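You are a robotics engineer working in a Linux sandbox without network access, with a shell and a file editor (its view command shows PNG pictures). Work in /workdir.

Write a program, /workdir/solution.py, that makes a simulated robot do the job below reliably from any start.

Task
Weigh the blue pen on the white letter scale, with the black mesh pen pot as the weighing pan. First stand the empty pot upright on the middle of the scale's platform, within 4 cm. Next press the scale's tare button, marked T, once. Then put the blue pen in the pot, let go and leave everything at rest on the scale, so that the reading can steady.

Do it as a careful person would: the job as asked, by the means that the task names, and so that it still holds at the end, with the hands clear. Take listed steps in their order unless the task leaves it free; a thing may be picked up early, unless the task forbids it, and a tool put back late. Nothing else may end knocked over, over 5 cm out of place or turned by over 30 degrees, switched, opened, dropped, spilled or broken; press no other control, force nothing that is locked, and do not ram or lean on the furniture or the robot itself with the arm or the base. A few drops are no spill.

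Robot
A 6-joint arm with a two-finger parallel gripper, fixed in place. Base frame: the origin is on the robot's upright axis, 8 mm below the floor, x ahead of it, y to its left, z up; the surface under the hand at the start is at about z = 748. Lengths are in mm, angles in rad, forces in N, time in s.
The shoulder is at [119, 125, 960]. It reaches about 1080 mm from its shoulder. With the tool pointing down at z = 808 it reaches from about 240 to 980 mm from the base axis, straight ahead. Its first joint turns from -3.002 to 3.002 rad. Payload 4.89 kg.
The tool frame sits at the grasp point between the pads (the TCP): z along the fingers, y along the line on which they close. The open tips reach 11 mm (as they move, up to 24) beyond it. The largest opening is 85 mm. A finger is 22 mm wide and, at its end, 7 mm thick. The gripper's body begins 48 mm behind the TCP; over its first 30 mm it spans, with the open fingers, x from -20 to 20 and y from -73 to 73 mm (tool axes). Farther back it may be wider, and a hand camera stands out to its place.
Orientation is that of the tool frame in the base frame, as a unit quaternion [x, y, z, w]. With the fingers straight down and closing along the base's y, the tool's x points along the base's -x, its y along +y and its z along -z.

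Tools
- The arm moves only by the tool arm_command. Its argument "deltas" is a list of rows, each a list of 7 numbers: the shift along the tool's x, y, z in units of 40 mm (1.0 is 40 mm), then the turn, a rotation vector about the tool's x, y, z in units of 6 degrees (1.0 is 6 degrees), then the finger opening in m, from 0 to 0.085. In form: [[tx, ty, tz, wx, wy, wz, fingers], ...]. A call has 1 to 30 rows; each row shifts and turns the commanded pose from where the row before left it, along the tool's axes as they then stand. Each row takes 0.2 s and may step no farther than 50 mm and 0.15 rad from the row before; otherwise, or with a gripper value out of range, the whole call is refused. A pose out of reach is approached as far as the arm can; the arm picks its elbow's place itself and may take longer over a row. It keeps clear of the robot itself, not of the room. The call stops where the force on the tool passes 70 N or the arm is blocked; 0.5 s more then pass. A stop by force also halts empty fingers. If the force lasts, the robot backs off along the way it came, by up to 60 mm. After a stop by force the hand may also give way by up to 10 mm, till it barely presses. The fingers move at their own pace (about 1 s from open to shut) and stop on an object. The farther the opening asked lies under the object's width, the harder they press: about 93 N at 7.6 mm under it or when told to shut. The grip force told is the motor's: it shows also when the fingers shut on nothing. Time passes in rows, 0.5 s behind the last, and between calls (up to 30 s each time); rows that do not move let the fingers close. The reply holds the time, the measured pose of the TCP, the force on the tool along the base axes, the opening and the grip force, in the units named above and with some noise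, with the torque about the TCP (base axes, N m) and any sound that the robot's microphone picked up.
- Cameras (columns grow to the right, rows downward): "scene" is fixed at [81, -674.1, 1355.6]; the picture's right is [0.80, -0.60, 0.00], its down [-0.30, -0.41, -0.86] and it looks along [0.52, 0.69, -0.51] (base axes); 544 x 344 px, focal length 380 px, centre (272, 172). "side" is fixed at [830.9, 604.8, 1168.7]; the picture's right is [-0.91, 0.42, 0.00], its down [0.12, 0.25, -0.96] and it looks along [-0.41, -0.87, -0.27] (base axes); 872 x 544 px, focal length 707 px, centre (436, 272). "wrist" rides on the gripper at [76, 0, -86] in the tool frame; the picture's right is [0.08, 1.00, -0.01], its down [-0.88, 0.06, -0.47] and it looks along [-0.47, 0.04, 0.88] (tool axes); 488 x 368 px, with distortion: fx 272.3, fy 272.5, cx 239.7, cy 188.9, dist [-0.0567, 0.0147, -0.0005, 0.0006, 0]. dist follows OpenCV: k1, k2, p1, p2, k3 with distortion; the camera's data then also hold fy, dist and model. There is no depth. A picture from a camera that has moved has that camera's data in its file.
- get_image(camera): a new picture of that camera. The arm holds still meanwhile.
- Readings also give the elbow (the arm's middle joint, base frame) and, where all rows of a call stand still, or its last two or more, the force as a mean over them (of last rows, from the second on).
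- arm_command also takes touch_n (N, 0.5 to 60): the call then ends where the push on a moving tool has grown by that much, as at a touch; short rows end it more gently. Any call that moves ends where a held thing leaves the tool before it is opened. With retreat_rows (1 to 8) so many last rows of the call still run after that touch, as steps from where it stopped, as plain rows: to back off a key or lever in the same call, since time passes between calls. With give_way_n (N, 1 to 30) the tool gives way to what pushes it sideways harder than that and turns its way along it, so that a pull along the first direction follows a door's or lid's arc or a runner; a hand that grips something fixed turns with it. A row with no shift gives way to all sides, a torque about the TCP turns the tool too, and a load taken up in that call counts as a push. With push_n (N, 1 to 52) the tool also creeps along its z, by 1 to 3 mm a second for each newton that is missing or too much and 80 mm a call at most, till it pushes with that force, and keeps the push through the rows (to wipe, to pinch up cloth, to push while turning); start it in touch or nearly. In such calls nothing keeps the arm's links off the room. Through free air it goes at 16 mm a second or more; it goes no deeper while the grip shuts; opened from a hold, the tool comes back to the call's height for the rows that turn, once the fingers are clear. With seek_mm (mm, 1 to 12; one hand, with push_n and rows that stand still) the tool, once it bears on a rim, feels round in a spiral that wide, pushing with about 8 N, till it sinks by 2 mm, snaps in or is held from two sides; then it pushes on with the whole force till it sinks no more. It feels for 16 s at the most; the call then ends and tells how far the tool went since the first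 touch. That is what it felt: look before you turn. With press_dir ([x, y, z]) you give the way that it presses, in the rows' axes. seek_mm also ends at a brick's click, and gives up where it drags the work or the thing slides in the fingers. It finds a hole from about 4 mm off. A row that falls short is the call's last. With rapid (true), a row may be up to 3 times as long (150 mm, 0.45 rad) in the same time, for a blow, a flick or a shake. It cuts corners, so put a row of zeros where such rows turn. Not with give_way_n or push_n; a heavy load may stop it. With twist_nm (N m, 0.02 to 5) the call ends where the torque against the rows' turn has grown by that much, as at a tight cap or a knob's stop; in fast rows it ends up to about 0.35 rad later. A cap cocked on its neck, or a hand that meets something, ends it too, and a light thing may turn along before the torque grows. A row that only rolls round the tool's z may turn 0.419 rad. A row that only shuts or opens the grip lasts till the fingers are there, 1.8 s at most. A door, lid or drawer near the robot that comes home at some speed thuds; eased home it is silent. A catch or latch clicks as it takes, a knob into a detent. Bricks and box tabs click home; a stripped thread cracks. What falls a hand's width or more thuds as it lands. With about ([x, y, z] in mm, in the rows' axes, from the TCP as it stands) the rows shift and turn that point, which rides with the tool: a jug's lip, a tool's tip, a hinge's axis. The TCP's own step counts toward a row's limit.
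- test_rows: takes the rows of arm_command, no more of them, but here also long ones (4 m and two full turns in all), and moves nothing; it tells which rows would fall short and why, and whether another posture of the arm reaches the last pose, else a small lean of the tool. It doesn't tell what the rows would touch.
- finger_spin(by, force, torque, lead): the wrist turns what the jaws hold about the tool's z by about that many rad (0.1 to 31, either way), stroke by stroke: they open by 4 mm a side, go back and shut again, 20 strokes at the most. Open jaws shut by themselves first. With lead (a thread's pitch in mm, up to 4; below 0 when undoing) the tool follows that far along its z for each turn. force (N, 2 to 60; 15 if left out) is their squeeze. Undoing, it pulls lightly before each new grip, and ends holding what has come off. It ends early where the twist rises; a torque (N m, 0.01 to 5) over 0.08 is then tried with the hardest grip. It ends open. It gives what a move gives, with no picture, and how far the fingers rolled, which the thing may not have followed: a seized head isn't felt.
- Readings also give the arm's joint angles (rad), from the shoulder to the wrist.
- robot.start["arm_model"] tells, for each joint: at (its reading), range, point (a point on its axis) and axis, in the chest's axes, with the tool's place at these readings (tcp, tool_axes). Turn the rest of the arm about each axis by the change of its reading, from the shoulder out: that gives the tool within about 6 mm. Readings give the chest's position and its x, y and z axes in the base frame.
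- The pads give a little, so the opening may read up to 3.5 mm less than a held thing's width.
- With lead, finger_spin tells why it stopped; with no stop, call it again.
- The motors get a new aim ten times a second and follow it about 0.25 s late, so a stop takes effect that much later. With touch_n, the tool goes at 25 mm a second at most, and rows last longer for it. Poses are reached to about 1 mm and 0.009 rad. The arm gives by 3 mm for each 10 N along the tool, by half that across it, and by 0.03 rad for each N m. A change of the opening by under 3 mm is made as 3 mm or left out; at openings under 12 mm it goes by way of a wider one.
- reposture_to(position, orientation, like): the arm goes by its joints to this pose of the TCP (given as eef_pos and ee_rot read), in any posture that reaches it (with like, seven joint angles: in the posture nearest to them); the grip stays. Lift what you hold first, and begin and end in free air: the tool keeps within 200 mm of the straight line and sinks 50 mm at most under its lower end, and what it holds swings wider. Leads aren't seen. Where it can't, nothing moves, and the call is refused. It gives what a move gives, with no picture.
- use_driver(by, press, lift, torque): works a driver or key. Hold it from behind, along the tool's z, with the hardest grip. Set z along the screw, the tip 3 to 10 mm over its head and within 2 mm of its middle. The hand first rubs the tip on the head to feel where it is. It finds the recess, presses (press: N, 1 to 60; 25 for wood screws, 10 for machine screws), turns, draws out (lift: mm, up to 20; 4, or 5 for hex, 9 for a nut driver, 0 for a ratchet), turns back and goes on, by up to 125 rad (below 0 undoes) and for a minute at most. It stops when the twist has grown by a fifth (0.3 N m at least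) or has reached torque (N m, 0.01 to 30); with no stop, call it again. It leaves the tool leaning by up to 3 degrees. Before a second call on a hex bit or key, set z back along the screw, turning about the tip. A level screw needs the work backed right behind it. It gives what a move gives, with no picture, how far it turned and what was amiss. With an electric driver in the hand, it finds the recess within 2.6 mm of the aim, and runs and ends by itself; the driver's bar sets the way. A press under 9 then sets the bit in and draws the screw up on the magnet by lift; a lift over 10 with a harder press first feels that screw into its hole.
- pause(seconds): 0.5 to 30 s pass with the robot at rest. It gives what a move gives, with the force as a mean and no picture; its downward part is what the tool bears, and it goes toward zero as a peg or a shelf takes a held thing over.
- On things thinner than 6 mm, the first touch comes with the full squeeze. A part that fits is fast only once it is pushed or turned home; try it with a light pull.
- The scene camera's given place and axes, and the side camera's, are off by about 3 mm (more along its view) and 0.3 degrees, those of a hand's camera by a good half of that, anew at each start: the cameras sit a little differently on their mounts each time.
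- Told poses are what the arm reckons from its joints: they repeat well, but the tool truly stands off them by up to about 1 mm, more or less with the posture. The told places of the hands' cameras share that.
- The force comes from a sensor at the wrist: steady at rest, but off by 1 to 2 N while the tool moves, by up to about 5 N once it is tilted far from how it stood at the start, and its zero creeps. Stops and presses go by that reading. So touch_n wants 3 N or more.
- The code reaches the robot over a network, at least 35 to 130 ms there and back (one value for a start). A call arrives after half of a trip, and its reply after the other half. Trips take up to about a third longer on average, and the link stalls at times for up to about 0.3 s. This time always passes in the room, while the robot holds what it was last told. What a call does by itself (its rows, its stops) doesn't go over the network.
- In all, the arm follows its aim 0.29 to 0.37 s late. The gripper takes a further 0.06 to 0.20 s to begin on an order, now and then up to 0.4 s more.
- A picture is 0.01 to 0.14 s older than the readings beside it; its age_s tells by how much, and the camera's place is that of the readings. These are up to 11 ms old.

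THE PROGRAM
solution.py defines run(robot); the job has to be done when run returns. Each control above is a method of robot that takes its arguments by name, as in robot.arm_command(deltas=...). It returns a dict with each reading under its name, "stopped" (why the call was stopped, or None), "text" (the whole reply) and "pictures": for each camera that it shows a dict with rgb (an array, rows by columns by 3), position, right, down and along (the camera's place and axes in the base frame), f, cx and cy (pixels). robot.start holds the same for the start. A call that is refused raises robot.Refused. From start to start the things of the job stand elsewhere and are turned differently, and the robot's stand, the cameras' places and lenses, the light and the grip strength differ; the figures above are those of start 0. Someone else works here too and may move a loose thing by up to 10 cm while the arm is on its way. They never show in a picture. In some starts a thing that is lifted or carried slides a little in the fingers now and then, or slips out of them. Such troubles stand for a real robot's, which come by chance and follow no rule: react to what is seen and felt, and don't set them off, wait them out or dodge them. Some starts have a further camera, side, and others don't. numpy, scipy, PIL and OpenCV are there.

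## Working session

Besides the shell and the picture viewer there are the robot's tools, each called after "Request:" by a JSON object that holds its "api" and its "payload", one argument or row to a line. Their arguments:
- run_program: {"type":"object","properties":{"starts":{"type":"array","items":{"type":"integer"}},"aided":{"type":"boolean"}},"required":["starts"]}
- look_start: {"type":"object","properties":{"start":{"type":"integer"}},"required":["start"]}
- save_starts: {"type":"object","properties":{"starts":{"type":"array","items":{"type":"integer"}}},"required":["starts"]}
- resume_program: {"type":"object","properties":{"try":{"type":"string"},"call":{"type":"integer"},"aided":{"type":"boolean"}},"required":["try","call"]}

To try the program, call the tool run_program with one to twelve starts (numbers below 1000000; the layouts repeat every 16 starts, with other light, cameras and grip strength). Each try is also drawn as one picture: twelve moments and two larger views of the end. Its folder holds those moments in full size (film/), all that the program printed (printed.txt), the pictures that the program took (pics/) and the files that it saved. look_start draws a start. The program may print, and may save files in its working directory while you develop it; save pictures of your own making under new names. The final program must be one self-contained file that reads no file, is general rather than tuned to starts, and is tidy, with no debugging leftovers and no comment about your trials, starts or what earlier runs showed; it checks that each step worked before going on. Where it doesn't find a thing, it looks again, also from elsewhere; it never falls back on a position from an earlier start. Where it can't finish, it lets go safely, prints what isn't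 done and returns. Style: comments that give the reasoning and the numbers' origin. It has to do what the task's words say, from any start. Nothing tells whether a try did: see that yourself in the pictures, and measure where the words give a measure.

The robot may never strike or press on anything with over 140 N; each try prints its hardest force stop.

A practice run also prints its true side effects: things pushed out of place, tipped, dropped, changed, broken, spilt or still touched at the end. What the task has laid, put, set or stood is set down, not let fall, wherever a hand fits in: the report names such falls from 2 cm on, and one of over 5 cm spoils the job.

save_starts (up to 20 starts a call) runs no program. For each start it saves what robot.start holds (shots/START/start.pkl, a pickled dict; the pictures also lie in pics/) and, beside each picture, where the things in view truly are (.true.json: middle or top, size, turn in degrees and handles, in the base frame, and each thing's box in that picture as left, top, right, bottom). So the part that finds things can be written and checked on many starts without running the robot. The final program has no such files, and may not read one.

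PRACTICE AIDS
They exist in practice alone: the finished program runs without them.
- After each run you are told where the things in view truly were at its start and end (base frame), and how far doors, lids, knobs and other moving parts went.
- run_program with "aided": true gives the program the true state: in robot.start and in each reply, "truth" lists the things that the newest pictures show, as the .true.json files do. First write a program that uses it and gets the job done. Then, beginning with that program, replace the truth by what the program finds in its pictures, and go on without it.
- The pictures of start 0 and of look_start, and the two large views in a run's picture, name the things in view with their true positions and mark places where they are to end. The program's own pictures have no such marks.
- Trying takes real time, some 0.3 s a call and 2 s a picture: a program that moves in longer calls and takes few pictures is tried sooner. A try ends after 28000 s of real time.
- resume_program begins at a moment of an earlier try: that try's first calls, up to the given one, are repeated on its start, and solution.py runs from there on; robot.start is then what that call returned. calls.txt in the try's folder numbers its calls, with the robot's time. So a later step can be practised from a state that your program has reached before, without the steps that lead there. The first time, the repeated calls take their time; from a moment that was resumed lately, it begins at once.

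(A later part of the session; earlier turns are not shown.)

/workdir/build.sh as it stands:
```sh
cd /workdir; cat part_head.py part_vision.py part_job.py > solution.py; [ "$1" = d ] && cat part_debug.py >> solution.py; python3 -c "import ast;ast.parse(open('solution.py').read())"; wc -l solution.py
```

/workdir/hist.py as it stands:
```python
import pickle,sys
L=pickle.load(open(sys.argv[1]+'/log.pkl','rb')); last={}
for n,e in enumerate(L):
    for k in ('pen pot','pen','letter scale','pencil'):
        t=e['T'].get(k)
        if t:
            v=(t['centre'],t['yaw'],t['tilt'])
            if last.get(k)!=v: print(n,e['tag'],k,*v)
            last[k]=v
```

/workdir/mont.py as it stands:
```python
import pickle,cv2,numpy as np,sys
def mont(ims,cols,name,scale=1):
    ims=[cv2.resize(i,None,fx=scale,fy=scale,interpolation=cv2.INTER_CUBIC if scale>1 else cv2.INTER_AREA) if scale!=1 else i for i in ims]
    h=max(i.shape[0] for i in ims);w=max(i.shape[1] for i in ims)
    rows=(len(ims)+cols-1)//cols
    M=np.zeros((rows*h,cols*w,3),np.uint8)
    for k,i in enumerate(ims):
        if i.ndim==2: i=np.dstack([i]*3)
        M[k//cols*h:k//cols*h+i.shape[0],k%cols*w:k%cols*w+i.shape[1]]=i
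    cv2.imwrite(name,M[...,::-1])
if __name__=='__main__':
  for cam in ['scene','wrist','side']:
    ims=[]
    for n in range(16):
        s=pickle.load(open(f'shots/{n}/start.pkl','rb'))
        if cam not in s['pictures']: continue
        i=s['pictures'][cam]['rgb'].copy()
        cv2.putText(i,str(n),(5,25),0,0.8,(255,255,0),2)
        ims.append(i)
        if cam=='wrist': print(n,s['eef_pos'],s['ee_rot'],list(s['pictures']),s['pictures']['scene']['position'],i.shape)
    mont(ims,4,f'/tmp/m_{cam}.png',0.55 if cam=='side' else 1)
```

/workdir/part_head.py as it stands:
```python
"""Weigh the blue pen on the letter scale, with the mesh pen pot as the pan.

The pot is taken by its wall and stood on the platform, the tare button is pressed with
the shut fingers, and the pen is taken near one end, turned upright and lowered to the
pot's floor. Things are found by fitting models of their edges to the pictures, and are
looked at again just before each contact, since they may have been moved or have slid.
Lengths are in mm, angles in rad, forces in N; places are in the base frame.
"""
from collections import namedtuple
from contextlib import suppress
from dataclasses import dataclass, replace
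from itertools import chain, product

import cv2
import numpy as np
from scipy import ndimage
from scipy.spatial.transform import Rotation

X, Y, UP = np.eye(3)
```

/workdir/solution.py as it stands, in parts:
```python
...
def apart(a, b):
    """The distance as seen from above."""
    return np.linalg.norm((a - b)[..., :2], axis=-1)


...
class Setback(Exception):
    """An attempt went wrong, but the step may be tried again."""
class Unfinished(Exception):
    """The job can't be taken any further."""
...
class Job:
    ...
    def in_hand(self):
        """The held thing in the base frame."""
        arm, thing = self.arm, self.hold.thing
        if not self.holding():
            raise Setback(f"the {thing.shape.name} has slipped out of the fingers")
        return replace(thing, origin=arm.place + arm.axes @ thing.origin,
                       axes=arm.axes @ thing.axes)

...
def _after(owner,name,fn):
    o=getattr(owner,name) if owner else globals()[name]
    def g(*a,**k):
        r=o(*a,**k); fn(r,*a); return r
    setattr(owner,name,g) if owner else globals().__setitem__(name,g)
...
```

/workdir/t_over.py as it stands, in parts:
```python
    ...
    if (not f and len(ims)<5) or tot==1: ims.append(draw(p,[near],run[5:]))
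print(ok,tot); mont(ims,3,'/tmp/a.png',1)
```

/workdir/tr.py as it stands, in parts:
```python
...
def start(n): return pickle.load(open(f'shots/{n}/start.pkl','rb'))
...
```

Request:
{"api": "run_program", "payload": {
  "starts": [131,33,132,134,135,136,139,140],
  "aided": true
}}

```text
start 131: the program ran to its end; ended at 225 s after 147 calls; force stops 0; side effects: none; picture: runs/021_start131/film.png
truly, at the start (base frame, mm): pen pot middle [600.0, 54.0, 739.0], turned 65.0 degrees; letter scale pan top [681.0, -220.0, 709.0], turned -103.0 degrees; letter scale tare button middle [570.0, -250.0, 710.0], slid to -0.0 (shut 0.0, open 2.0); pen middle [507.0, -346.0, 696.0], turned 22.0 degrees; letter scale middle [664.0, -216.0, 700.0], turned -103.0 degrees
truly, at the end (base frame, mm): pen pot middle [679.0, -218.0, 756.0], turned 68.0 degrees; letter scale pan top [681.0, -220.0, 709.0], turned -103.0 degrees; letter scale tare button middle [570.0, -250.0, 710.0], slid to -0.0 (shut 0.0, open 2.0); pen middle [684.0, -222.0, 769.0], turned 164.0 degrees; letter scale middle [664.0, -216.0, 700.0], turned -103.0 degrees
truly, parts that move: letter scale tare button slides from 0 (shut) to 2 (open) mm: -0 at the start, -0 to -0 on the way, -0 at the end; letterbox door turns from 0 (shut) to 112 (open) degrees: 0 at the start, 0 to 0 on the way, 0 at the end; letterbox lock turns from 0 (shut) to 90 (open) degrees: 0 at the start, 0 to 0 on the way, 0 at the end
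[225.4] Done: the pen rests in the pot on the tared scale.

start 33: the program ran to its end; ended at 232 s after 148 calls; force stops 0; side effects: none; picture: runs/021_start33/film.png
truly, at the start (base frame, mm): pen pot middle [514.0, 254.0, 750.0], turned -1.0 degrees; letter scale pan top [624.0, 0.0, 720.0], turned -64.0 degrees; letter scale tare button middle [557.0, -92.0, 721.0], slid to -0.0 (shut 0.0, open 2.0); pen middle [496.0, -194.0, 708.0], turned -87.0 degrees; letter scale middle [609.0, -8.0, 712.0], turned -64.0 degrees; black key middle [804.0, 237.0, 841.0], turned 6.0 degrees; letterbox lock middle [820.0, 231.0, 842.0], turned to 0.0 degrees (shut 0.0, open 90.0)
truly, at the end (base frame, mm): pen pot middle [616.0, 4.0, 768.0], turned 0.0 degrees; letter scale pan top [624.0, 0.0, 720.0], turned -64.0 degrees; letter scale tare button middle [557.0, -92.0, 721.0], slid to -0.0 (shut 0.0, open 2.0); pen middle [623.0, 4.0, 781.0], turned -8.0 degrees; letter scale middle [609.0, -8.0, 712.0], turned -64.0 degrees; black key middle [804.0, 237.0, 841.0], turned 6.0 degrees; pencil middle [503.0, -320.0, 707.0], turned -34.0 degrees
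truly, parts that move: letter scale tare button slides from 0 (shut) to 2 (open) mm: -0 at the start, -0 to -0 on the way, -0 at the end; letterbox lock turns from 0 (shut) to 90 (open) degrees: 0 at the start, 0 to 0 on the way, 0 at the end; letterbox door turns from 0 (shut) to 112 (open) degrees: 0 at the start, 0 to 0 on the way, 0 at the end; top drawer slides from 0 (shut) to 369 (open) mm: 0 at the start, 0 to 0 on the way, 0 at the end
[232.1] Done: the pen rests in the pot on the tared scale.

start 132: the program ran to its end; ended at 280 s after 170 calls; force stops 0; side effects: none; picture: runs/021_start132/film.png
truly, at the start (base frame, mm): pen pot middle [549.0, 82.0, 733.0], turned 97.0 degrees; letter scale pan top [624.0, -96.0, 703.0], turned -85.0 degrees; letter scale tare button middle [530.0, -158.0, 704.0], slid to -0.0 (shut 0.0, open 2.0); pen middle [519.0, -279.0, 690.0], turned 42.0 degrees; letter scale middle [607.0, -98.0, 694.0], turned -85.0 degrees; pencil middle [406.0, -431.0, 689.0], turned -115.0 degrees
truly, at the end (base frame, mm): pen pot middle [625.0, -93.0, 750.0], turned 97.0 degrees; letter scale pan top [624.0, -96.0, 703.0], turned -85.0 degrees; letter scale tare button middle [530.0, -158.0, 704.0], slid to -0.0 (shut 0.0, open 2.0); pen middle [631.0, -91.0, 762.0], turned 170.0 degrees; letter scale middle [607.0, -98.0, 694.0], turned -85.0 degrees; black key middle [814.0, 144.0, 822.0], turned 1.0 degrees
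truly, parts that move: letter scale tare button slides from 0 (shut) to 2 (open) mm: -0 at the start, -0 to -0 on the way, -0 at the end; letterbox lock turns from 0 (shut) to 90 (open) degrees: 0 at the start, 0 to 0 on the way, 0 at the end; letterbox door turns from 0 (shut) to 112 (open) degrees: 0 at the start, 0 to 0 on the way, 0 at the end
[155.1] Setback: the pen is no longer where it was.
[280.0] Done: the pen rests in the pot on the tared scale.

start 134: the program ran to its end; ended at 216 s after 147 calls; force stops 0; side effects: none; picture: runs/021_start134/film.png
truly, at the start (base frame, mm): pen pot middle [512.0, 207.0, 793.0], turned 90.0 degrees; letter scale pan top [642.0, -2.0, 761.0], turned -105.0 degrees; letter scale tare button middle [523.0, -28.0, 762.0], slid to -0.0 (shut 0.0, open 2.0); pen middle [472.0, -203.0, 748.0], turned -78.0 degrees; pencil middle [414.0, -301.0, 746.0], turned -105.0 degrees
truly, at the end (base frame, mm): pen pot middle [642.0, 0.0, 812.0], turned 89.0 degrees; letter scale pan top [642.0, -2.0, 761.0], turned -105.0 degrees; letter scale tare button middle [523.0, -28.0, 762.0], slid to -0.0 (shut 0.0, open 2.0); pen middle [647.0, -5.0, 826.0], turned -8.0 degrees; letter scale middle [624.0, 3.0, 752.0], turned -105.0 degrees; pencil middle [414.0, -301.0, 746.0], turned -105.0 degrees; black key middle [813.0, 267.0, 890.0], turned 4.0 degrees
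truly, parts that move: letter scale tare button slides from 0 (shut) to 2 (open) mm: -0 at the start, -0 to -0 on the way, -0 at the end; letterbox lock turns from 0 (shut) to 90 (open) degrees: 0 at the start, 0 to 0 on the way, 0 at the end; letterbox door turns from 0 (shut) to 112 (open) degrees: 0 at the start, 0 to 0 on the way, 0 at the end; top drawer slides from 0 (shut) to 393 (open) mm: 0 at the start, 0 to 0 on the way, 0 at the end
[216.2] Done: the pen rests in the pot on the tared scale.

start 135: the program ran to its end; ended at 301 s after 189 calls; force stops 0; side effects: none; picture: runs/021_start135/film.png
truly, at the start (base frame, mm): pen pot middle [638.0, 84.0, 718.0], turned 14.0 degrees; letter scale pan top [770.0, -208.0, 690.0], turned -109.0 degrees; letter scale tare button middle [661.0, -225.0, 691.0], slid to -0.0 (shut 0.0, open 2.0); pen middle [536.0, -326.0, 678.0], turned 118.0 degrees; black key middle [879.0, 101.0, 806.0], turned -2.0 degrees; letterbox door middle [889.0, 156.0, 801.0], turned to 0.0 degrees (shut 0.0, open 112.0); letter scale middle [754.0, -203.0, 681.0], turned -109.0 degrees; letterbox middle [931.0, 154.0, 809.0], turned -92.0 degrees
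truly, at the end (base frame, mm): pen pot middle [769.0, -207.0, 735.0], turned 14.0 degrees; letter scale pan top [770.0, -208.0, 690.0], turned -109.0 degrees; letter scale tare button middle [661.0, -225.0, 691.0], slid to -0.0 (shut 0.0, open 2.0); pen middle [774.0, -211.0, 748.0], turned -7.0 degrees; letter scale middle [754.0, -203.0, 681.0], turned -109.0 degrees
truly, parts that move: letter scale tare button slides from 0 (shut) to 2 (open) mm: -0 at the start, -0 to -0 on the way, -0 at the end; letterbox door turns from 0 (shut) to 112 (open) degrees: 0 at the start, 0 to 0 on the way, 0 at the end; letterbox lock turns from 0 (shut) to 90 (open) degrees: 0 at the start, 0 to 0 on the way, 0 at the end
[175.1] Setback: a move was stopped in row 17: the held thing left the tool.
[301.0] Done: the pen rests in the pot on the tared scale.

start 136: the program ran to its end; ended at 257 s after 165 calls; force stops 0; side effects: none; picture: runs/021_start136/film.png
truly, at the start (base frame, mm): pen pot middle [545.0, 60.0, 747.0], turned 81.0 degrees; letter scale pan top [659.0, -185.0, 717.0], turned -92.0 degrees; letter scale tare button middle [556.0, -234.0, 718.0], slid to -0.0 (shut 0.0, open 2.0); pen middle [522.0, -374.0, 704.0], turned 113.0 degrees; pencil middle [486.0, -474.0, 703.0], turned -89.0 degrees
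truly, at the end (base frame, mm): pen pot middle [660.0, -187.0, 764.0], turned 88.0 degrees; letter scale pan top [659.0, -185.0, 717.0], turned -92.0 degrees; letter scale tare button middle [556.0, -234.0, 718.0], slid to -0.0 (shut 0.0, open 2.0); pen middle [666.0, -184.0, 777.0], turned 168.0 degrees; letter scale middle [642.0, -185.0, 708.0], turned -92.0 degrees; ink pad middle [694.0, -369.0, 707.0], turned -105.0 degrees
truly, parts that move: letter scale tare button slides from 0 (shut) to 2 (open) mm: -0 at the start, -0 to -0 on the way, -0 at the end; letterbox door turns from 0 (shut) to 112 (open) degrees: 0 at the start, 0 to 0 on the way, 0 at the end; desk lamp switch slides from 0 (shut) to 2 (open) mm: -0 at the start, -0 to -0 on the way, -0 at the end
[44.5] Setback: the pot is no longer where it was.
[256.8] Done: the pen rests in the pot on the tared scale.

start 139: the program ran to its end; ended at 232 s after 157 calls; force stops 0; side effects: none; picture: runs/021_start139/film.png
truly, at the start (base frame, mm): pen pot middle [511.0, -36.0, 718.0], turned -146.0 degrees; letter scale pan top [713.0, -151.0, 689.0], turned -83.0 degrees; letter scale tare button middle [622.0, -214.0, 690.0], slid to -0.0 (shut 0.0, open 2.0); pen middle [436.0, -274.0, 677.0], turned 112.0 degrees; black key middle [806.0, 177.0, 806.0], turned 2.0 degrees; letterbox lock middle [821.0, 170.0, 807.0], turned to 0.0 degrees (shut 0.0, open 90.0); letterbox door middle [813.0, 233.0, 802.0], turned to 0.0 degrees (shut 0.0, open 112.0); letterbox middle [855.0, 234.0, 810.0], turned -88.0 degrees; letter scale middle [696.0, -153.0, 681.0], turned -83.0 degrees
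truly, at the end (base frame, mm): pen pot middle [714.0, -151.0, 735.0], turned -146.0 degrees; letter scale pan top [713.0, -151.0, 689.0], turned -83.0 degrees; letter scale tare button middle [622.0, -214.0, 690.0], slid to -0.0 (shut 0.0, open 2.0); pen middle [719.0, -147.0, 748.0], turned 172.0 degrees; letter scale middle [696.0, -153.0, 681.0], turned -83.0 degrees
truly, parts that move: letter scale tare button slides from 0 (shut) to 2 (open) mm: -0 at the start, -0 to -0 on the way, -0 at the end; letterbox lock turns from 0 (shut) to 90 (open) degrees: 0 at the start, 0 to 0 on the way, 0 at the end; letterbox door turns from 0 (shut) to 112 (open) degrees: 0 at the start, 0 to 0 on the way, 0 at the end; top drawer slides from 0 (shut) to 357 (open) mm: 0 at the start, 0 to 0 on the way, 0 at the end; middle drawer slides from 0 (shut) to 357 (open) mm: 0 at the start, 0 to 0 on the way, 0 at the end
[35.7] Setback: the pot is no longer where it was.
[204.7] Setback: the pen has slipped out of the fingers.
[232.0] Done: the pen rests in the pot on the tared scale.

start 140: the program ran to its end; ended at 254 s after 171 calls; force stops 0; side effects: none; picture: runs/021_start140/film.png
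truly, at the start (base frame, mm): pen pot middle [693.0, 177.0, 747.0], turned -81.0 degrees; letter scale pan top [693.0, -154.0, 716.0], turned -95.0 degrees; letter scale tare button middle [587.0, -199.0, 717.0], slid to -0.0 (shut 0.0, open 2.0); pen middle [495.0, -249.0, 704.0], turned 87.0 degrees; letter scale middle [675.0, -153.0, 708.0], turned -95.0 degrees; pencil middle [512.0, -470.0, 703.0], turned -138.0 degrees
truly, at the end (base frame, mm): pen pot middle [694.0, -150.0, 764.0], turned -85.0 degrees; letter scale pan top [693.0, -154.0, 716.0], turned -95.0 degrees; letter scale tare button middle [587.0, -199.0, 717.0], slid to -0.0 (shut 0.0, open 2.0); pen middle [697.0, -152.0, 778.0], turned 178.0 degrees; letter scale middle [675.0, -153.0, 708.0], turned -95.0 degrees
truly, parts that move: letter scale tare button slides from 0 (shut) to 2 (open) mm: -0 at the start, -0 to -0 on the way, -0 at the end; letterbox door turns from 0 (shut) to 112 (open) degrees: 0 at the start, 0 to 0 on the way, 0 at the end; letterbox lock turns from 0 (shut) to 90 (open) degrees: 0 at the start, 0 to 0 on the way, 0 at the end; top drawer slides from 0 (shut) to 371 (open) mm: 0 at the start, 0 to 0 on the way, 0 at the end
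[55.1] Setback: the pot has slipped out of the fingers.
[254.1] Done: the pen rests in the pot on the tared scale.
```

```bash
cd /workdir && for r in runs/021_*; do echo $r; grep -h "FAKE\|AFAR" $r/trace.txt | grep -v "scale \[0. 0. 0.\]\|button" | cut -c1-90; done; sed -n '/FAKE pot/,$p' runs/021_start139/trace.txt | cut -c1-170 | head -22;  python hist.py runs/021_start139 | tail -5; grep -B8 -A4 "pot has slipped" runs/021_start140/trace.txt | cut -c1-150
```

```text
runs/021_start131
[47.7] FAKE carry [-63. -47.   0.]
[50.4] AFAR scale [64. 42.  0.] [-1.9 -2.7 -2. ] [-0.4 -4.6 -1.7]
[173.9] FAKE pot [45. -3.  0.]
[181.5] AFAR pot [-42.  -1.   0.] [-0.2 -3.4 -0.5] tilt 0.0 0 [-1.6 -1. ]
runs/021_start132
[46.8] FAKE carry [ 17. -45.   0.]
[49.6] AFAR scale [-13.  48.   0.] [2.1 2.3 1.6] [3.  1.9 1.8]
[228.4] FAKE pot [-69. -58.   0.]
[235.4] AFAR pot [72. 59.  0.] [2.5 0.9 1.8] tilt 0.0 0 [-1.6 -1.8]
runs/021_start134
[47.6] FAKE carry [-98.  -3.   0.]
[50.2] AFAR scale [96.  4.  0.] [-1.9  2.  -3. ] [-1.   0.1 -3.6]
[167.8] FAKE pot [ 18. -55.   0.]
[174.9] AFAR pot [-20.  56.   0.] [-1.8  0.3 -2.6] tilt 0.0 0 [-1.7 -1.2]
runs/021_start135
[48.8] FAKE carry [-14.  71.   0.]
[51.5] AFAR scale [ 13. -80.   0.] [-2.3 -4.2 -0.4] [-1.  -3.6 -0.2]
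[248.4] FAKE pot [21. 49.  0.]
[256.0] AFAR pot [-23. -57.   0.] [-1.8 -4.3  1.5] tilt 0.0 0 [-0.7 -1.3]
runs/021_start136
[77.0] FAKE carry [43. 20.  0.]
[79.7] AFAR scale [-44. -15.   0.] [-0.9  5.3 -2.9] [-0.2  4.  -2.7]
[205.2] FAKE pot [-90.  -4.   0.]
[212.3] AFAR pot [90.  7.  0.] [-0.5  2.1 -1.1] tilt 0.0 0 [-2.  -0.4]
runs/021_start139
[67.8] FAKE carry [-57. -31.   0.]
[70.4] AFAR scale [55. 29.  0.] [-4.1 -1.3  1.9] [-3.4 -1.7  2.1]
[189.2] FAKE pot [83. 51.  0.]
[197.7] AFAR pot [-85. -54.   0.] [-2.9 -2.7  3.1] tilt 0.0 0 [-1.1 -0.5]
runs/021_start140
[47.5] FAKE carry [-57. -56.   0.]
[50.1] AFAR scale [59. 54.  0.] [ 1.3 -2.6  1.6] [ 2.3 -2.4  0.8]
[205.3] FAKE pot [-71. -28.   0.]
[211.7] AFAR pot [72. 24.  0.] [ 2.2 -3.8  1.9] tilt 0.0 0 [-0.9 -1.9]
[215.5] AFAR pot [0. 0. 0.] [ 2.2 -3.8  1.9] tilt 0.0 0 [-0.9 -1.9]
runs/021_start33
[48.0] FAKE carry [-60. -28.   0.]
[50.7] AFAR scale [57. 32.  0.] [-5.5  2.6  4.8] [-4.   1.8  4. ]
[179.4] FAKE pot [-48.  58.   0.]
[187.5] AFAR pot [ 44. -53.   0.] [-4.4  3.1  4.7] tilt 0.0 0 [-2.  -1.2]
[189.2] FAKE pot [83. 51.  0.]
[190.3] pic 34 wrist check_hold
[190.3] HOLD pen [-1.  -0.2  1. ] pitch -79.7 81 -3.2 [0.74 0.88 0.73 0.82 0.56] [-6.6 -0.3 22.4]
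[192.1] # 130 stand_pen 4  [451.0, -314.3, 921.2] [1.9, -1.7, 0.4] 11.3 j7 -0.911 
[196.6] # 131 stand_pen 19  [800.6, -100.7, 919.5] [1.1, -1.6, 0.4] 11.3 j7 -0.173 
[197.7] pic 35 wrist check_hold
[197.7] HOLD pen [-1.4 -0.4  0.8] pitch -74.5 76 -3.2 [0.75 0.82 0.78 0.78 0.55] [-6.7 -0.3 22.4]
[197.7] pic 36 scene seen_from_afar
[197.7] AFAR pot [-85. -54.   0.] [-2.9 -2.7  3.1] tilt 0.0 0 [-1.1 -0.5]
[200.6] # 135 stand_pen 5  [717.1, -155.0, 920.2] [1.7, -1.6, 0.3] 11.3 j7 -0.208 
[201.6] pic 37 wrist check_hold
[201.6] HOLD pen [-1.2 -0.2  1.2] pitch -73.6 77 -3.2 [0.74 0.82 0.73 0.8  0.53] [-7.1 -0.5 23.5]
[204.7] # 138 stand_pen 20 4 [709.2, -153.4, 865.0] [1.3, -1.1, 0.4] 0.0 j7 -0.213 stopped in row 12: the held thing left the tool; t
[204.7] PRINT Setback: the pen has slipped out of the fingers.
[206.4] # 139 release 5  [676.9, -146.9, 896.6] [1.1, -1.9, 0.3] 0.0 j7 -0.229 
[208.5] # 140 view 1  [676.9, -146.8, 896.5] [1.1, -2.0, 0.1] 85.1 j7 -0.229 
[211.0] # 141 travel 9  [697.0, -99.7, 889.1] [-0.3, -0.8, 0.7] 85.1 j7 -0.152 
[212.1] pic 38 wrist measure_pot
[213.5] # 144 travel 3  [679.6, -178.6, 889.0] [0.4, -0.2, 0.0] 85.1 j7 -0.274 
[214.6] pic 39 wrist measure_pot
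[214.6] POT [-1.  1.  3.] tilt 0.0 0 [-1.1 -0.5]
[214.6] INPOT True
34 check_hold pen [465.0, -318.0, 783.0] 167.0 81
35 check_hold pen [812.0, -102.0, 870.0] 172.0 76
37 check_hold pen [729.0, -157.0, 870.0] 166.0 77
38 measure_pot pen pot [714.0, -151.0, 735.0] -146.0 0
38 measure_pot pen [719.0, -147.0, 748.0] 172.0 58
[47.5] FAKE carry [-57. -56.   0.]
[49.1] # 32 lift_pot 4  [656.0, 166.3, 824.6] [-0.4, -0.2, -1.6] 5.3 j7 1.377 
[50.1] pic 10 wrist check_hold
[50.1] HOLD pot [ 0.1 -0.9  0.1] tilt 0.8 0 [-0.9 -1.9] [0.63 0.48 0.51] [-1.4 -0.6 -6.4]
[50.1] pic 11 scene seen_from_afar
[50.1] AFAR scale [59. 54.  0.] [ 1.3 -2.6  1.6] [ 2.3 -2.4  0.8]
[54.1] # 36 set_pot_down 7  [656.9, 56.2, 826.0] [0.0, -0.5, -0.3] 0.0 j7 1.19 
[55.1] pic 12 wrist check_hold
[55.1] PRINT Setback: the pot has slipped out of the fingers.
[55.6] # 39 release 5  [656.9, 56.4, 825.9] [-0.3, -0.7, -0.4] 0.0 j7 1.19 stopped in row 1: the held thing left the tool; th
[57.1] # 40 rise 4  [656.8, 56.0, 915.8] [0.1, -0.1, -0.3] 0.0 j7 1.19 
[59.2] # 41 view 1  [656.9, 56.0, 915.7] [0.2, 0.1, -0.4] 84.8 j7 1.19 
[63.3] # 42 travel 17  [658.2, 214.9, 914.7] [-0.2, -1.0, -0.6] 84.8 j7 -0.113 
```

```bash
cd /workdir && cat > part_fail.py <<'E'

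import os as _os, re as _re
_n=int(_re.search(r'start(\d+)',_os.getcwd()).group(1))
def _boom(r,s,*a):
    name=s.hold.thing.shape.name
    if _n==141 and name=='pot' and apart(s.in_hand().origin,s.scale.origin)<100: raise Unfinished('staged')
    if _n==142 and name=='pen' and apart(s.in_hand().origin,s.pot.origin)<60: raise Unfinished('staged')
    if _n==143 and _S.setdefault(name,0)<2 and (name=='pen' or apart(s.in_hand().origin,s.scale.origin)<100):
        _S[name]+=1; raise Setback('staged')
_after(Job,'check_hold',_boom)
E
sh build.sh d; cat part_fail.py >> solution.py
```

```text
1214 solution.py
```

Request:
{"api": "run_program", "payload": {
  "starts": [141,142,143],
  "aided": true
}}

```text
start 141: the program ran to its end; ended at 68 s after 44 calls; force stops 0; side effects: none; picture: runs/022_start141/film.png
truly, at the start (base frame, mm): pen pot middle [549.0, -48.0, 717.0], turned 178.0 degrees; letter scale pan top [652.0, -220.0, 688.0], turned -79.0 degrees; letter scale tare button middle [568.0, -288.0, 689.0], slid to -0.0 (shut 0.0, open 2.0); pen middle [498.0, -384.0, 676.0], turned -148.0 degrees; letter scale middle [636.0, -224.0, 680.0], turned -79.0 degrees
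truly, at the end (base frame, mm): pen pot middle [548.0, -48.0, 717.0], turned 178.0 degrees; letter scale pan top [652.0, -220.0, 688.0], turned -79.0 degrees; letter scale tare button middle [568.0, -288.0, 689.0], slid to -0.0 (shut 0.0, open 2.0); pen middle [498.0, -384.0, 676.0], turned -148.0 degrees; letter scale middle [636.0, -224.0, 680.0], turned -79.0 degrees; ink pad middle [710.0, -387.0, 678.0], turned -68.0 degrees
truly, parts that move: letter scale tare button slides from 0 (shut) to 2 (open) mm: -0 at the start, -0 to -0 on the way, -0 at the end; letterbox door turns from 0 (shut) to 112 (open) degrees: 0 at the start, 0 to 0 on the way, 0 at the end
[52.7] Not done: stand the pot on the scale, tare the scale, put the pen in the pot, see that the pot is still in pla

start 142: the program ran to its end; ended at 180 s after 122 calls; force stops 0; side effects: none; picture: runs/022_start142/film.png
truly, at the start (base frame, mm): pen pot middle [603.0, 80.0, 722.0], turned -10.0 degrees; letter scale pan top [678.0, -130.0, 693.0], turned -83.0 degrees; letter scale tare button middle [588.0, -193.0, 694.0], slid to -0.0 (shut 0.0, open 2.0); pen middle [566.0, -353.0, 680.0], turned 144.0 degrees; black key middle [870.0, 135.0, 809.0], turned 1.0 degrees; letter scale middle [662.0, -132.0, 684.0], turned -83.0 degrees; letterbox door middle [878.0, 190.0, 805.0], turned to 0.0 degrees (shut 0.0, open 112.0)
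truly, at the end (base frame, mm): pen pot middle [676.0, -127.0, 738.0], turned -9.0 degrees; letter scale pan top [678.0, -130.0, 693.0], turned -83.0 degrees; letter scale tare button middle [588.0, -193.0, 694.0], slid to -0.0 (shut 0.0, open 2.0); pen middle [565.0, -357.0, 681.0], turned 145.0 degrees; pencil middle [493.0, -439.0, 679.0], turned -130.0 degrees; ink pad middle [792.0, -432.0, 683.0], turned -103.0 degrees; pink envelope middle [703.0, -566.0, 676.0], turned -1.0 degrees; letter scale middle [662.0, -132.0, 684.0], turned -83.0 degrees; rubber stamp middle [928.0, -356.0, 712.0], turned -33.0 degrees; desk lamp middle [811.0, -728.0, 875.0], turned -89.0 degrees
truly, parts that move: letter scale tare button slides from 0 (shut) to 2 (open) mm: -0 at the start, -0 to -0 on the way, -0 at the end; letterbox door turns from 0 (shut) to 112 (open) degrees: 0 at the start, 0 to 0 on the way, 0 at the end
[162.7] Not done: put the pen in the pot, see that the pot is still in place, take the hand clear (staged).

start 143: the program ran to its end; ended at 340 s after 231 calls; force stops 0; side effects: none; picture: runs/022_start143/film.png
truly, at the start (base frame, mm): pen pot middle [713.0, 10.0, 716.0], turned 135.0 degrees; letter scale pan top [785.0, -203.0, 687.0], turned -107.0 degrees; letter scale tare button middle [678.0, -224.0, 688.0], slid to -0.0 (shut 0.0, open 2.0); pen middle [639.0, -325.0, 675.0], turned -30.0 degrees; pencil middle [602.0, -487.0, 674.0], turned -90.0 degrees
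truly, at the end (base frame, mm): pen pot middle [784.0, -202.0, 733.0], turned 141.0 degrees; letter scale pan top [785.0, -203.0, 687.0], turned -107.0 degrees; letter scale tare button middle [678.0, -224.0, 688.0], slid to -0.0 (shut 0.0, open 2.0); pen middle [789.0, -203.0, 746.0], turned -10.0 degrees; letter scale middle [769.0, -199.0, 679.0], turned -107.0 degrees
truly, parts that move: letter scale tare button slides from 0 (shut) to 2 (open) mm: -0 at the start, -0 to -0 on the way, -0 at the end; letterbox door turns from 0 (shut) to 112 (open) degrees: 0 at the start, 0 to 0 on the way, 0 at the end; letterbox lock turns from 0 (shut) to 90 (open) degrees: 0 at the start, 0 to 0 on the way, 0 at the end
[56.9] Setback: staged.
[59.1] Setback: staged.
[219.1] Setback: staged.
[222.2] Setback: staged.
[340.4] Done: the pen rests in the pot on the tared scale.
```

```bash
cd /workdir && sh build.sh && awk 'length>100{print FNR": "length}' solution.py; grep -n "truth\|open(\|pickle\|_w(" solution.py; md5sum solution.py; sed -n '/^# -* the job/,/^class Job/p' solution.py
```

```text
1166 solution.py
f7adcfbf991c1d5b58ee5193c1056d0f  solution.py
# ---------------------------------------------------------------- the job

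ROUGH_TOP = 730      # desk-top things are about this high; it only scales the first search
CRUISE = 215         # TCP over the desk: the tips clear scale, pot and an upright pen (175)
ATTEMPTS = 8         # for each step: a thing may be moved, and slip, more than once
EMPTY_GAP = 1.5      # empty fingers shut to 0, and the pot's wall leaves 5
POT_OPENING = 40     # 17 mm of room on each side of the pot's wall
PEN_OPENING = 28     # 7 mm of room on each side of barrel and clip, and slim beside neighbours
PEN_SLIDE = 75       # brings an end clear of a pencil lying alongside, or of the scale's corner
# The carried pot's foot over the scale: so low that the pot can't fall far, yet so high that,
# should it slip to the desk, its rim ends 7 mm under the tips and doesn't wedge between them.
POT_CLEARANCE = 20
# The pen is taken with the hand leaning one way and put down with it leaning 50 degrees the
# other way, which leaves it 15 degrees off upright. With more lean at the desk, only the
# pads' corners would reach the pen.
PEN_LEAN, PEN_SLANT = np.radians(25), np.radians(15)

# A way to take the pen: its cost, the spot along the pen, the camera's side (0: towards the
# tip), the hand's lean and opening, and where the pen's axis then lies in the tool frame.
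PenGrasp = namedtuple("PenGrasp", "cost spot side lean opening pinch")
PEN_GRASPS = [
    # Leaning, near an end: still on barrel or grip, and over the rim once the pen is in the pot.
    *(PenGrasp(cost, spot, np.pi * (spot > 0), PEN_LEAN, PEN_OPENING, (-6, 0, 21.5))
      for cost, spot in ((0, -44), (0, 44), (3, -56), (3, 51))),
    # Upright, to fetch it from where the hand can't lean.
    *(PenGrasp(9, spot, side, 0, PEN_OPENING, (0, 0, 19.5))
      for spot, side in product(range(-50, 51, 25), (0, np.pi))),
    # The shut tips on top of it, to slide it out from where no finger fits beside it.
    *(PenGrasp(11 + abs(aside) / 10, spot, side, 0, 0, (aside, 0, 29))
      for spot, side, aside in product((-40, 40), (np.pi / 2, -np.pi / 2), (0, 7, -7)))]

# Boxes (tool x, y, z) round pads, links, palm, body and its side box, and the camera.
HAND_PARTS = [((-11, 11), (-29, 29), (-14, 24)), ((-20, 20), (-47, 47), (-32, -14)),
              ((-20, 20), (-68, 68), (-80, -32)), ((-63, 38), (-38, 38), (-140, -75)),
              ((60, 105), (-20, 20), (-115, -70))]
HAND_POINTS = np.array([point for part in HAND_PARTS
                        for point in product(*(np.linspace(*span, 7) for span in part))])

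# The thing in the tool frame, its spot between the pads, and the pose at which it was taken.
Hold = namedtuple("Hold", "thing spot place axes")
# How far a held thing may shift and turn between two looks, in its own axes: the pot mainly
# sinks and tips, and the pen swings about the line on which the jaws close.
PLAY = {"pot": ((2, 2, 4), (0.04, 0.04, 0)), "pen": ((3, 1, 1.5), (0, 0.12, 0.02))}


class Job:
```

Request:
{"api": "run_program", "payload": {
  "starts": [2000,2001,2002,2003,2004,2005,2006,2007,2008,2009,2010,2011],
  "aided": false
}}

```text
start 2000: the program ran to its end; ended at 310 s after 196 calls; force stops 0; side effects: none; picture: runs/023_start2000/film.png
truly, at the start (base frame, mm): pen pot middle [625.0, 88.0, 799.0], turned -83.0 degrees; letter scale pan top [696.0, -148.0, 767.0], turned -95.0 degrees; letter scale tare button middle [585.0, -195.0, 768.0], slid to -0.0 (shut 0.0, open 2.0); pen middle [480.0, -307.0, 753.0], turned 27.0 degrees; black key middle [873.0, 187.0, 895.0], turned -1.0 degrees; letterbox door middle [882.0, 247.0, 890.0], turned to 0.0 degrees (shut 0.0, open 112.0); letterbox lock middle [889.0, 178.0, 895.0], turned to 0.0 degrees (shut 0.0, open 90.0); letterbox middle [928.0, 247.0, 899.0], turned -91.0 degrees
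truly, at the end (base frame, mm): pen pot middle [693.0, -150.0, 817.0], turned -79.0 degrees; letter scale pan top [696.0, -148.0, 767.0], turned -95.0 degrees; letter scale tare button middle [585.0, -195.0, 768.0], slid to -0.0 (shut 0.0, open 2.0); pen middle [709.0, -158.0, 837.0], turned -16.0 degrees; letter scale middle [678.0, -147.0, 758.0], turned -95.0 degrees
truly, parts that move: letter scale tare button slides from 0 (shut) to 2 (open) mm: -0 at the start, -0 to -0 on the way, -0 at the end; letterbox door turns from 0 (shut) to 112 (open) degrees: 0 at the start, 0 to 0 on the way, 0 at the end; letterbox lock turns from 0 (shut) to 90 (open) degrees: 0 at the start, 0 to 0 on the way, 0 at the end
Setback: the pot is no longer where it was.
Setback: a move was stopped in row 3: the held thing left the tool.
Done: the pen rests in the pot on the tared scale.

start 2001: the program ran to its end; ended at 336 s after 216 calls; force stops 0; side effects: none; picture: runs/023_start2001/film.png
truly, at the start (base frame, mm): pen pot middle [514.0, 254.0, 750.0], turned -1.0 degrees; letter scale pan top [624.0, 0.0, 720.0], turned -64.0 degrees; letter scale tare button middle [557.0, -92.0, 721.0], slid to -0.0 (shut 0.0, open 2.0); pen middle [496.0, -194.0, 708.0], turned -87.0 degrees; black key middle [804.0, 237.0, 841.0], turned 6.0 degrees; letter scale middle [609.0, -7.0, 712.0], turned -64.0 degrees; letterbox door middle [806.0, 295.0, 837.0], turned to 0.0 degrees (shut 0.0, open 112.0); letterbox middle [849.0, 300.0, 845.0], turned -84.0 degrees; brown envelope middle [857.0, 293.0, 812.0], turned -174.0 degrees
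truly, at the end (base frame, mm): pen pot middle [623.0, 5.0, 768.0], turned -2.0 degrees; letter scale pan top [624.0, 0.0, 720.0], turned -64.0 degrees; letter scale tare button middle [557.0, -92.0, 721.0], slid to -0.0 (shut 0.0, open 2.0); pen middle [629.0, 4.0, 781.0], turned 2.0 degrees; letter scale middle [609.0, -7.0, 712.0], turned -64.0 degrees; black key middle [804.0, 237.0, 841.0], turned 6.0 degrees; pencil middle [503.0, -320.0, 707.0], turned -34.0 degrees
truly, parts that move: letter scale tare button slides from 0 (shut) to 2 (open) mm: -0 at the start, -0 to -0 on the way, -0 at the end; letterbox door turns from 0 (shut) to 112 (open) degrees: 0 at the start, 0 to 0 on the way, 0 at the end; top drawer slides from 0 (shut) to 369 (open) mm: 0 at the start, 0 to 0 on the way, 0 at the end; letterbox lock turns from 0 (shut) to 90 (open) degrees: 0 at the start, 0 to 0 on the way, 0 at the end
Setback: the pot has slipped out of the fingers.
Setback: the pot is no longer where it was.
Setback: a move was stopped in row 5: the held thing left the tool.
Done: the pen rests in the pot on the tared scale.

start 2002: the program ran to its end; ended at 215 s after 143 calls; force stops 0; side effects: none; picture: runs/023_start2002/film.png
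truly, at the start (base frame, mm): pen pot middle [662.0, 101.0, 788.0], turned -36.0 degrees; letter scale pan top [679.0, -192.0, 757.0], turned -78.0 degrees; letter scale tare button middle [586.0, -269.0, 758.0], slid to -0.0 (shut 0.0, open 2.0); pen middle [543.0, -418.0, 743.0], turned 87.0 degrees; letter scale middle [661.0, -196.0, 747.0], turned -78.0 degrees
truly, at the end (base frame, mm): pen pot middle [678.0, -190.0, 807.0], turned -36.0 degrees; letter scale pan top [679.0, -192.0, 757.0], turned -78.0 degrees; letter scale tare button middle [586.0, -269.0, 758.0], slid to -0.0 (shut 0.0, open 2.0); pen middle [685.0, -186.0, 820.0], turned 173.0 degrees; letter scale middle [661.0, -196.0, 747.0], turned -78.0 degrees; pencil middle [414.0, -462.0, 742.0], turned -75.0 degrees
truly, parts that move: letter scale tare button slides from 0 (shut) to 2 (open) mm: -0 at the start, -0 to -0 on the way, -0 at the end; letterbox lock turns from 0 (shut) to 90 (open) degrees: 0 at the start, 0 to 0 on the way, 0 at the end; letterbox door turns from 0 (shut) to 112 (open) degrees: 0 at the start, 0 to 0 on the way, 0 at the end
Done: the pen rests in the pot on the tared scale.

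start 2003: the program ran to its end; ended at 239 s after 156 calls; force stops 0; side effects: none; picture: runs/023_start2003/film.png
truly, at the start (base frame, mm): pen pot middle [600.0, 55.0, 739.0], turned 65.0 degrees; letter scale pan top [681.0, -219.0, 709.0], turned -103.0 degrees; letter scale tare button middle [571.0, -249.0, 710.0], slid to -0.0 (shut 0.0, open 2.0); pen middle [507.0, -346.0, 696.0], turned 22.0 degrees; pencil middle [391.0, -527.0, 695.0], turned -117.0 degrees; pink envelope middle [620.0, -645.0, 692.0], turned -9.0 degrees; ink pad middle [693.0, -465.0, 699.0], turned -128.0 degrees
truly, at the end (base frame, mm): pen pot middle [681.0, -218.0, 756.0], turned 62.0 degrees; letter scale pan top [681.0, -219.0, 709.0], turned -103.0 degrees; letter scale tare button middle [571.0, -249.0, 710.0], slid to -0.0 (shut 0.0, open 2.0); pen middle [685.0, -221.0, 769.0], turned 156.0 degrees; letter scale middle [664.0, -216.0, 700.0], turned -103.0 degrees
truly, parts that move: letter scale tare button slides from 0 (shut) to 2 (open) mm: -0 at the start, -0 to -0 on the way, -0 at the end; letterbox lock turns from 0 (shut) to 90 (open) degrees: 0 at the start, 0 to 0 on the way, 0 at the end; letterbox door turns from 0 (shut) to 112 (open) degrees: 0 at the start, 0 to 0 on the way, 0 at the end
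Setback: the pot is no longer where it was.
Done: the pen rests in the pot on the tared scale.

start 2004: the program ran to its end; ended at 232 s after 155 calls; force stops 0; side effects: none; picture: runs/023_start2004/film.png
truly, at the start (base frame, mm): pen pot middle [549.0, 82.0, 733.0], turned 97.0 degrees; letter scale pan top [624.0, -96.0, 703.0], turned -85.0 degrees; letter scale tare button middle [530.0, -158.0, 704.0], slid to -0.0 (shut 0.0, open 2.0); pen middle [519.0, -279.0, 690.0], turned 42.0 degrees; black key middle [814.0, 144.0, 822.0], turned 1.0 degrees; letterbox door middle [822.0, 200.0, 818.0], turned to 0.0 degrees (shut 0.0, open 112.0); letterbox middle [864.0, 201.0, 826.0], turned -89.0 degrees; brown envelope middle [872.0, 193.0, 793.0], turned -179.0 degrees
truly, at the end (base frame, mm): pen pot middle [623.0, -95.0, 750.0], turned 97.0 degrees; letter scale pan top [624.0, -96.0, 703.0], turned -85.0 degrees; letter scale tare button middle [530.0, -158.0, 704.0], slid to -0.0 (shut 0.0, open 2.0); pen middle [628.0, -98.0, 763.0], turned 168.0 degrees; letter scale middle [607.0, -98.0, 694.0], turned -85.0 degrees; black key middle [814.0, 144.0, 822.0], turned 1.0 degrees
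truly, parts that move: letter scale tare button slides from 0 (shut) to 2 (open) mm: -0 at the start, -0 to -0 on the way, -0 at the end; letterbox door turns from 0 (shut) to 112 (open) degrees: 0 at the start, 0 to 0 on the way, 0 at the end; letterbox lock turns from 0 (shut) to 90 (open) degrees: 0 at the start, 0 to 0 on the way, 0 at the end
Setback: the pot is no longer where it was.
Done: the pen rests in the pot on the tared scale.

start 2005: the program ran to its end; ended at 222 s after 147 calls; force stops 0; side effects: none; picture: runs/023_start2005/film.png
truly, at the start (base frame, mm): pen pot middle [608.0, -9.0, 795.0], turned 132.0 degrees; letter scale pan top [647.0, -257.0, 763.0], turned -81.0 degrees; letter scale tare button middle [550.0, -330.0, 764.0], slid to -0.0 (shut 0.0, open 2.0); pen middle [471.0, -584.0, 749.0], turned -98.0 degrees; pencil middle [362.0, -578.0, 748.0], turned -133.0 degrees; pink envelope middle [625.0, -576.0, 745.0], turned -5.0 degrees
truly, at the end (base frame, mm): pen pot middle [643.0, -256.0, 814.0], turned 136.0 degrees; letter scale pan top [647.0, -257.0, 763.0], turned -81.0 degrees; letter scale tare button middle [550.0, -330.0, 764.0], slid to -0.0 (shut 0.0, open 2.0); pen middle [649.0, -256.0, 827.0], turned 160.0 degrees; letter scale middle [629.0, -260.0, 754.0], turned -81.0 degrees
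truly, parts that move: letter scale tare button slides from 0 (shut) to 2 (open) mm: -0 at the start, -0 to -0 on the way, -0 at the end; letterbox lock turns from 0 (shut) to 90 (open) degrees: 0 at the start, 0 to 0 on the way, 0 at the end; letterbox door turns from 0 (shut) to 112 (open) degrees: 0 at the start, 0 to 0 on the way, 0 at the end; desk lamp switch slides from 0 (shut) to 2 (open) mm: -0 at the start, -0 to -0 on the way, -0 at the end
Done: the pen rests in the pot on the tared scale.

start 2006: the program ran to its end; ended at 247 s after 153 calls; force stops 0; side effects: none; picture: runs/023_start2006/film.png
truly, at the start (base frame, mm): pen pot middle [512.0, 207.0, 793.0], turned 90.0 degrees; letter scale pan top [642.0, -2.0, 761.0], turned -105.0 degrees; letter scale tare button middle [523.0, -28.0, 762.0], slid to -0.0 (shut 0.0, open 2.0); pen middle [472.0, -203.0, 748.0], turned -78.0 degrees; pencil middle [414.0, -301.0, 746.0], turned -105.0 degrees; letter scale middle [624.0, 3.0, 752.0], turned -105.0 degrees
truly, at the end (base frame, mm): pen pot middle [641.0, 0.0, 812.0], turned 92.0 degrees; letter scale pan top [642.0, -2.0, 761.0], turned -105.0 degrees; letter scale tare button middle [523.0, -28.0, 762.0], slid to -0.0 (shut 0.0, open 2.0); pen middle [647.0, -2.0, 826.0], turned 2.0 degrees; letter scale middle [624.0, 3.0, 752.0], turned -105.0 degrees; black key middle [813.0, 267.0, 890.0], turned 4.0 degrees; pencil middle [414.0, -301.0, 746.0], turned -105.0 degrees
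truly, parts that move: letter scale tare button slides from 0 (shut) to 2 (open) mm: -0 at the start, -0 to -0 on the way, -0 at the end; letterbox door turns from 0 (shut) to 112 (open) degrees: 0 at the start, 0 to 0 on the way, 0 at the end; top drawer slides from 0 (shut) to 393 (open) mm: 0 at the start, 0 to 0 on the way, 0 at the end; letterbox lock turns from 0 (shut) to 90 (open) degrees: 0 at the start, 0 to 0 on the way, 0 at the end
Setback: the pot is no longer where it was.
Done: the pen rests in the pot on the tared scale.

start 2007: the program ran to its end; ended at 269 s after 170 calls; force stops 0; side effects: none; picture: runs/023_start2007/film.png
truly, at the start (base frame, mm): pen pot middle [638.0, 85.0, 718.0], turned 14.0 degrees; letter scale pan top [770.0, -208.0, 690.0], turned -109.0 degrees; letter scale tare button middle [662.0, -225.0, 691.0], slid to -0.0 (shut 0.0, open 2.0); pen middle [536.0, -325.0, 678.0], turned 118.0 degrees
truly, at the end (base frame, mm): pen pot middle [772.0, -210.0, 735.0], turned 12.0 degrees; letter scale pan top [770.0, -208.0, 690.0], turned -109.0 degrees; letter scale tare button middle [662.0, -225.0, 691.0], slid to -0.0 (shut 0.0, open 2.0); pen middle [776.0, -212.0, 748.0], turned 161.0 degrees; letter scale middle [754.0, -202.0, 681.0], turned -109.0 degrees
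truly, parts that move: letter scale tare button slides from 0 (shut) to 2 (open) mm: -0 at the start, -0 to -0 on the way, -0 at the end; letterbox lock turns from 0 (shut) to 90 (open) degrees: 0 at the start, 0 to 0 on the way, 0 at the end; letterbox door turns from 0 (shut) to 112 (open) degrees: 0 at the start, 0 to 0 on the way, 0 at the end; top drawer slides from 0 (shut) to 353 (open) mm: 0 at the start, 0 to 0 on the way, 0 at the end; middle drawer slides from 0 (shut) to 353 (open) mm: 0 at the start, 0 to 0 on the way, 0 at the end
Setback: the pen is no longer where it was.
Setback: the pen has slipped out of the fingers.
Done: the pen rests in the pot on the tared scale.

start 2008: the program ran to its end; ended at 214 s after 143 calls; force stops 0; side effects: none; picture: runs/023_start2008/film.png
truly, at the start (base frame, mm): pen pot middle [545.0, 60.0, 747.0], turned 81.0 degrees; letter scale pan top [659.0, -185.0, 717.0], turned -92.0 degrees; letter scale tare button middle [556.0, -234.0, 718.0], slid to -0.0 (shut 0.0, open 2.0); pen middle [522.0, -374.0, 704.0], turned 113.0 degrees; pencil middle [486.0, -474.0, 703.0], turned -89.0 degrees; ink pad middle [694.0, -369.0, 707.0], turned -105.0 degrees; letter scale middle [642.0, -185.0, 708.0], turned -92.0 degrees
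truly, at the end (base frame, mm): pen pot middle [657.0, -184.0, 764.0], turned 82.0 degrees; letter scale pan top [659.0, -185.0, 717.0], turned -92.0 degrees; letter scale tare button middle [556.0, -234.0, 718.0], slid to -0.0 (shut 0.0, open 2.0); pen middle [662.0, -184.0, 777.0], turned 171.0 degrees; letter scale middle [642.0, -185.0, 708.0], turned -92.0 degrees; ink pad middle [694.0, -369.0, 707.0], turned -105.0 degrees
truly, parts that move: letter scale tare button slides from 0 (shut) to 2 (open) mm: -0 at the start, -0 to -0 on the way, -0 at the end; letterbox door turns from 0 (shut) to 112 (open) degrees: 0 at the start, 0 to 0 on the way, 0 at the end
Done: the pen rests in the pot on the tared scale.

start 2009: the program ran to its end; ended at 271 s after 171 calls; force stops 0; side effects: none; picture: runs/023_start2009/film.png
truly, at the start (base frame, mm): pen pot middle [630.0, -16.0, 744.0], turned 136.0 degrees; letter scale pan top [674.0, -209.0, 714.0], turned -91.0 degrees; letter scale tare button middle [573.0, -260.0, 715.0], slid to -0.0 (shut 0.0, open 2.0); pen middle [551.0, -488.0, 702.0], turned -89.0 degrees; black key middle [853.0, 176.0, 834.0], turned 3.0 degrees; letterbox door middle [858.0, 233.0, 829.0], turned to 0.0 degrees (shut 0.0, open 112.0); letter scale middle [657.0, -209.0, 705.0], turned -91.0 degrees; letterbox middle [901.0, 235.0, 837.0], turned -87.0 degrees
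truly, at the end (base frame, mm): pen pot middle [672.0, -206.0, 761.0], turned 134.0 degrees; letter scale pan top [674.0, -209.0, 714.0], turned -91.0 degrees; letter scale tare button middle [573.0, -260.0, 715.0], slid to -0.0 (shut 0.0, open 2.0); pen middle [678.0, -211.0, 775.0], turned -13.0 degrees; letter scale middle [657.0, -209.0, 705.0], turned -91.0 degrees
truly, parts that move: letter scale tare button slides from 0 (shut) to 2 (open) mm: -0 at the start, -0 to -0 on the way, -0 at the end; letterbox door turns from 0 (shut) to 112 (open) degrees: 0 at the start, 0 to 0 on the way, 0 at the end; desk lamp switch slides from 0 (shut) to 2 (open) mm: -0 at the start, -0 to -0 on the way, -0 at the end
Done: the pen rests in the pot on the tared scale.

start 2010: the program ran to its end; ended at 266 s after 170 calls; force stops 0; side effects: none; picture: runs/023_start2010/film.png
truly, at the start (base frame, mm): pen pot middle [614.0, 17.0, 787.0], turned -178.0 degrees; letter scale pan top [707.0, -271.0, 755.0], turned -108.0 degrees; letter scale tare button middle [587.0, -291.0, 756.0], slid to -0.0 (shut 0.0, open 2.0); pen middle [553.0, -445.0, 741.0], turned 71.0 degrees; letter scale middle [689.0, -265.0, 746.0], turned -108.0 degrees
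truly, at the end (base frame, mm): pen pot middle [704.0, -270.0, 806.0], turned -176.0 degrees; letter scale pan top [707.0, -271.0, 755.0], turned -108.0 degrees; letter scale tare button middle [587.0, -291.0, 756.0], slid to -0.0 (shut 0.0, open 2.0); pen middle [708.0, -273.0, 820.0], turned 158.0 degrees; letter scale middle [689.0, -265.0, 746.0], turned -108.0 degrees
truly, parts that move: letter scale tare button slides from 0 (shut) to 2 (open) mm: -0 at the start, -0 to -0 on the way, -0 at the end; letterbox door turns from 0 (shut) to 112 (open) degrees: 0 at the start, 0 to 0 on the way, 0 at the end
Setback: the pen is no longer where it was.
Done: the pen rests in the pot on the tared scale.

start 2011: the program ran to its end; ended at 222 s after 142 calls; force stops 0; side effects: none; picture: runs/023_start2011/film.png
truly, at the start (base frame, mm): pen pot middle [511.0, -36.0, 718.0], turned -146.0 degrees; letter scale pan top [713.0, -151.0, 689.0], turned -83.0 degrees; letter scale tare button middle [622.0, -214.0, 690.0], slid to -0.0 (shut 0.0, open 2.0); pen middle [435.0, -275.0, 677.0], turned 112.0 degrees; letter scale middle [696.0, -153.0, 681.0], turned -83.0 degrees; black key middle [806.0, 177.0, 806.0], turned 2.0 degrees
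truly, at the end (base frame, mm): pen pot middle [712.0, -150.0, 735.0], turned -144.0 degrees; letter scale pan top [713.0, -151.0, 689.0], turned -83.0 degrees; letter scale tare button middle [622.0, -214.0, 690.0], slid to -0.0 (shut 0.0, open 2.0); pen middle [716.0, -150.0, 748.0], turned 170.0 degrees; letter scale middle [696.0, -153.0, 681.0], turned -83.0 degrees
truly, parts that move: letter scale tare button slides from 0 (shut) to 2 (open) mm: -0 at the start, -0 to -0 on the way, -0 at the end; letterbox door turns from 0 (shut) to 112 (open) degrees: 0 at the start, 0 to 0 on the way, 0 at the end; letterbox lock turns from 0 (shut) to 90 (open) degrees: 0 at the start, 0 to 0 on the way, 0 at the end; top drawer slides from 0 (shut) to 357 (open) mm: 0 at the start, 0 to 0 on the way, 0 at the end
Done: the pen rests in the pot on the tared scale.
```

```bash
cd /workdir && cat > ends.py <<'E'
import sys,glob
from mont import *
ims=[]
for r in sorted(glob.glob(sys.argv[1])):
    f=sorted(glob.glob(r+'/pics/*wrist.png'))[-1]
    i=cv2.imread(f)[40:290,110:390,::-1].copy(); i=cv2.rotate(i,cv2.ROTATE_180)
    cv2.putText(i,r.split('start')[1],(5,22),0,.7,(255,255,0),2); ims.append(i)
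mont(ims,4,'/tmp/a.png',1)
E
python ends.py 'runs/023_*'
```

```text
(no output)
```

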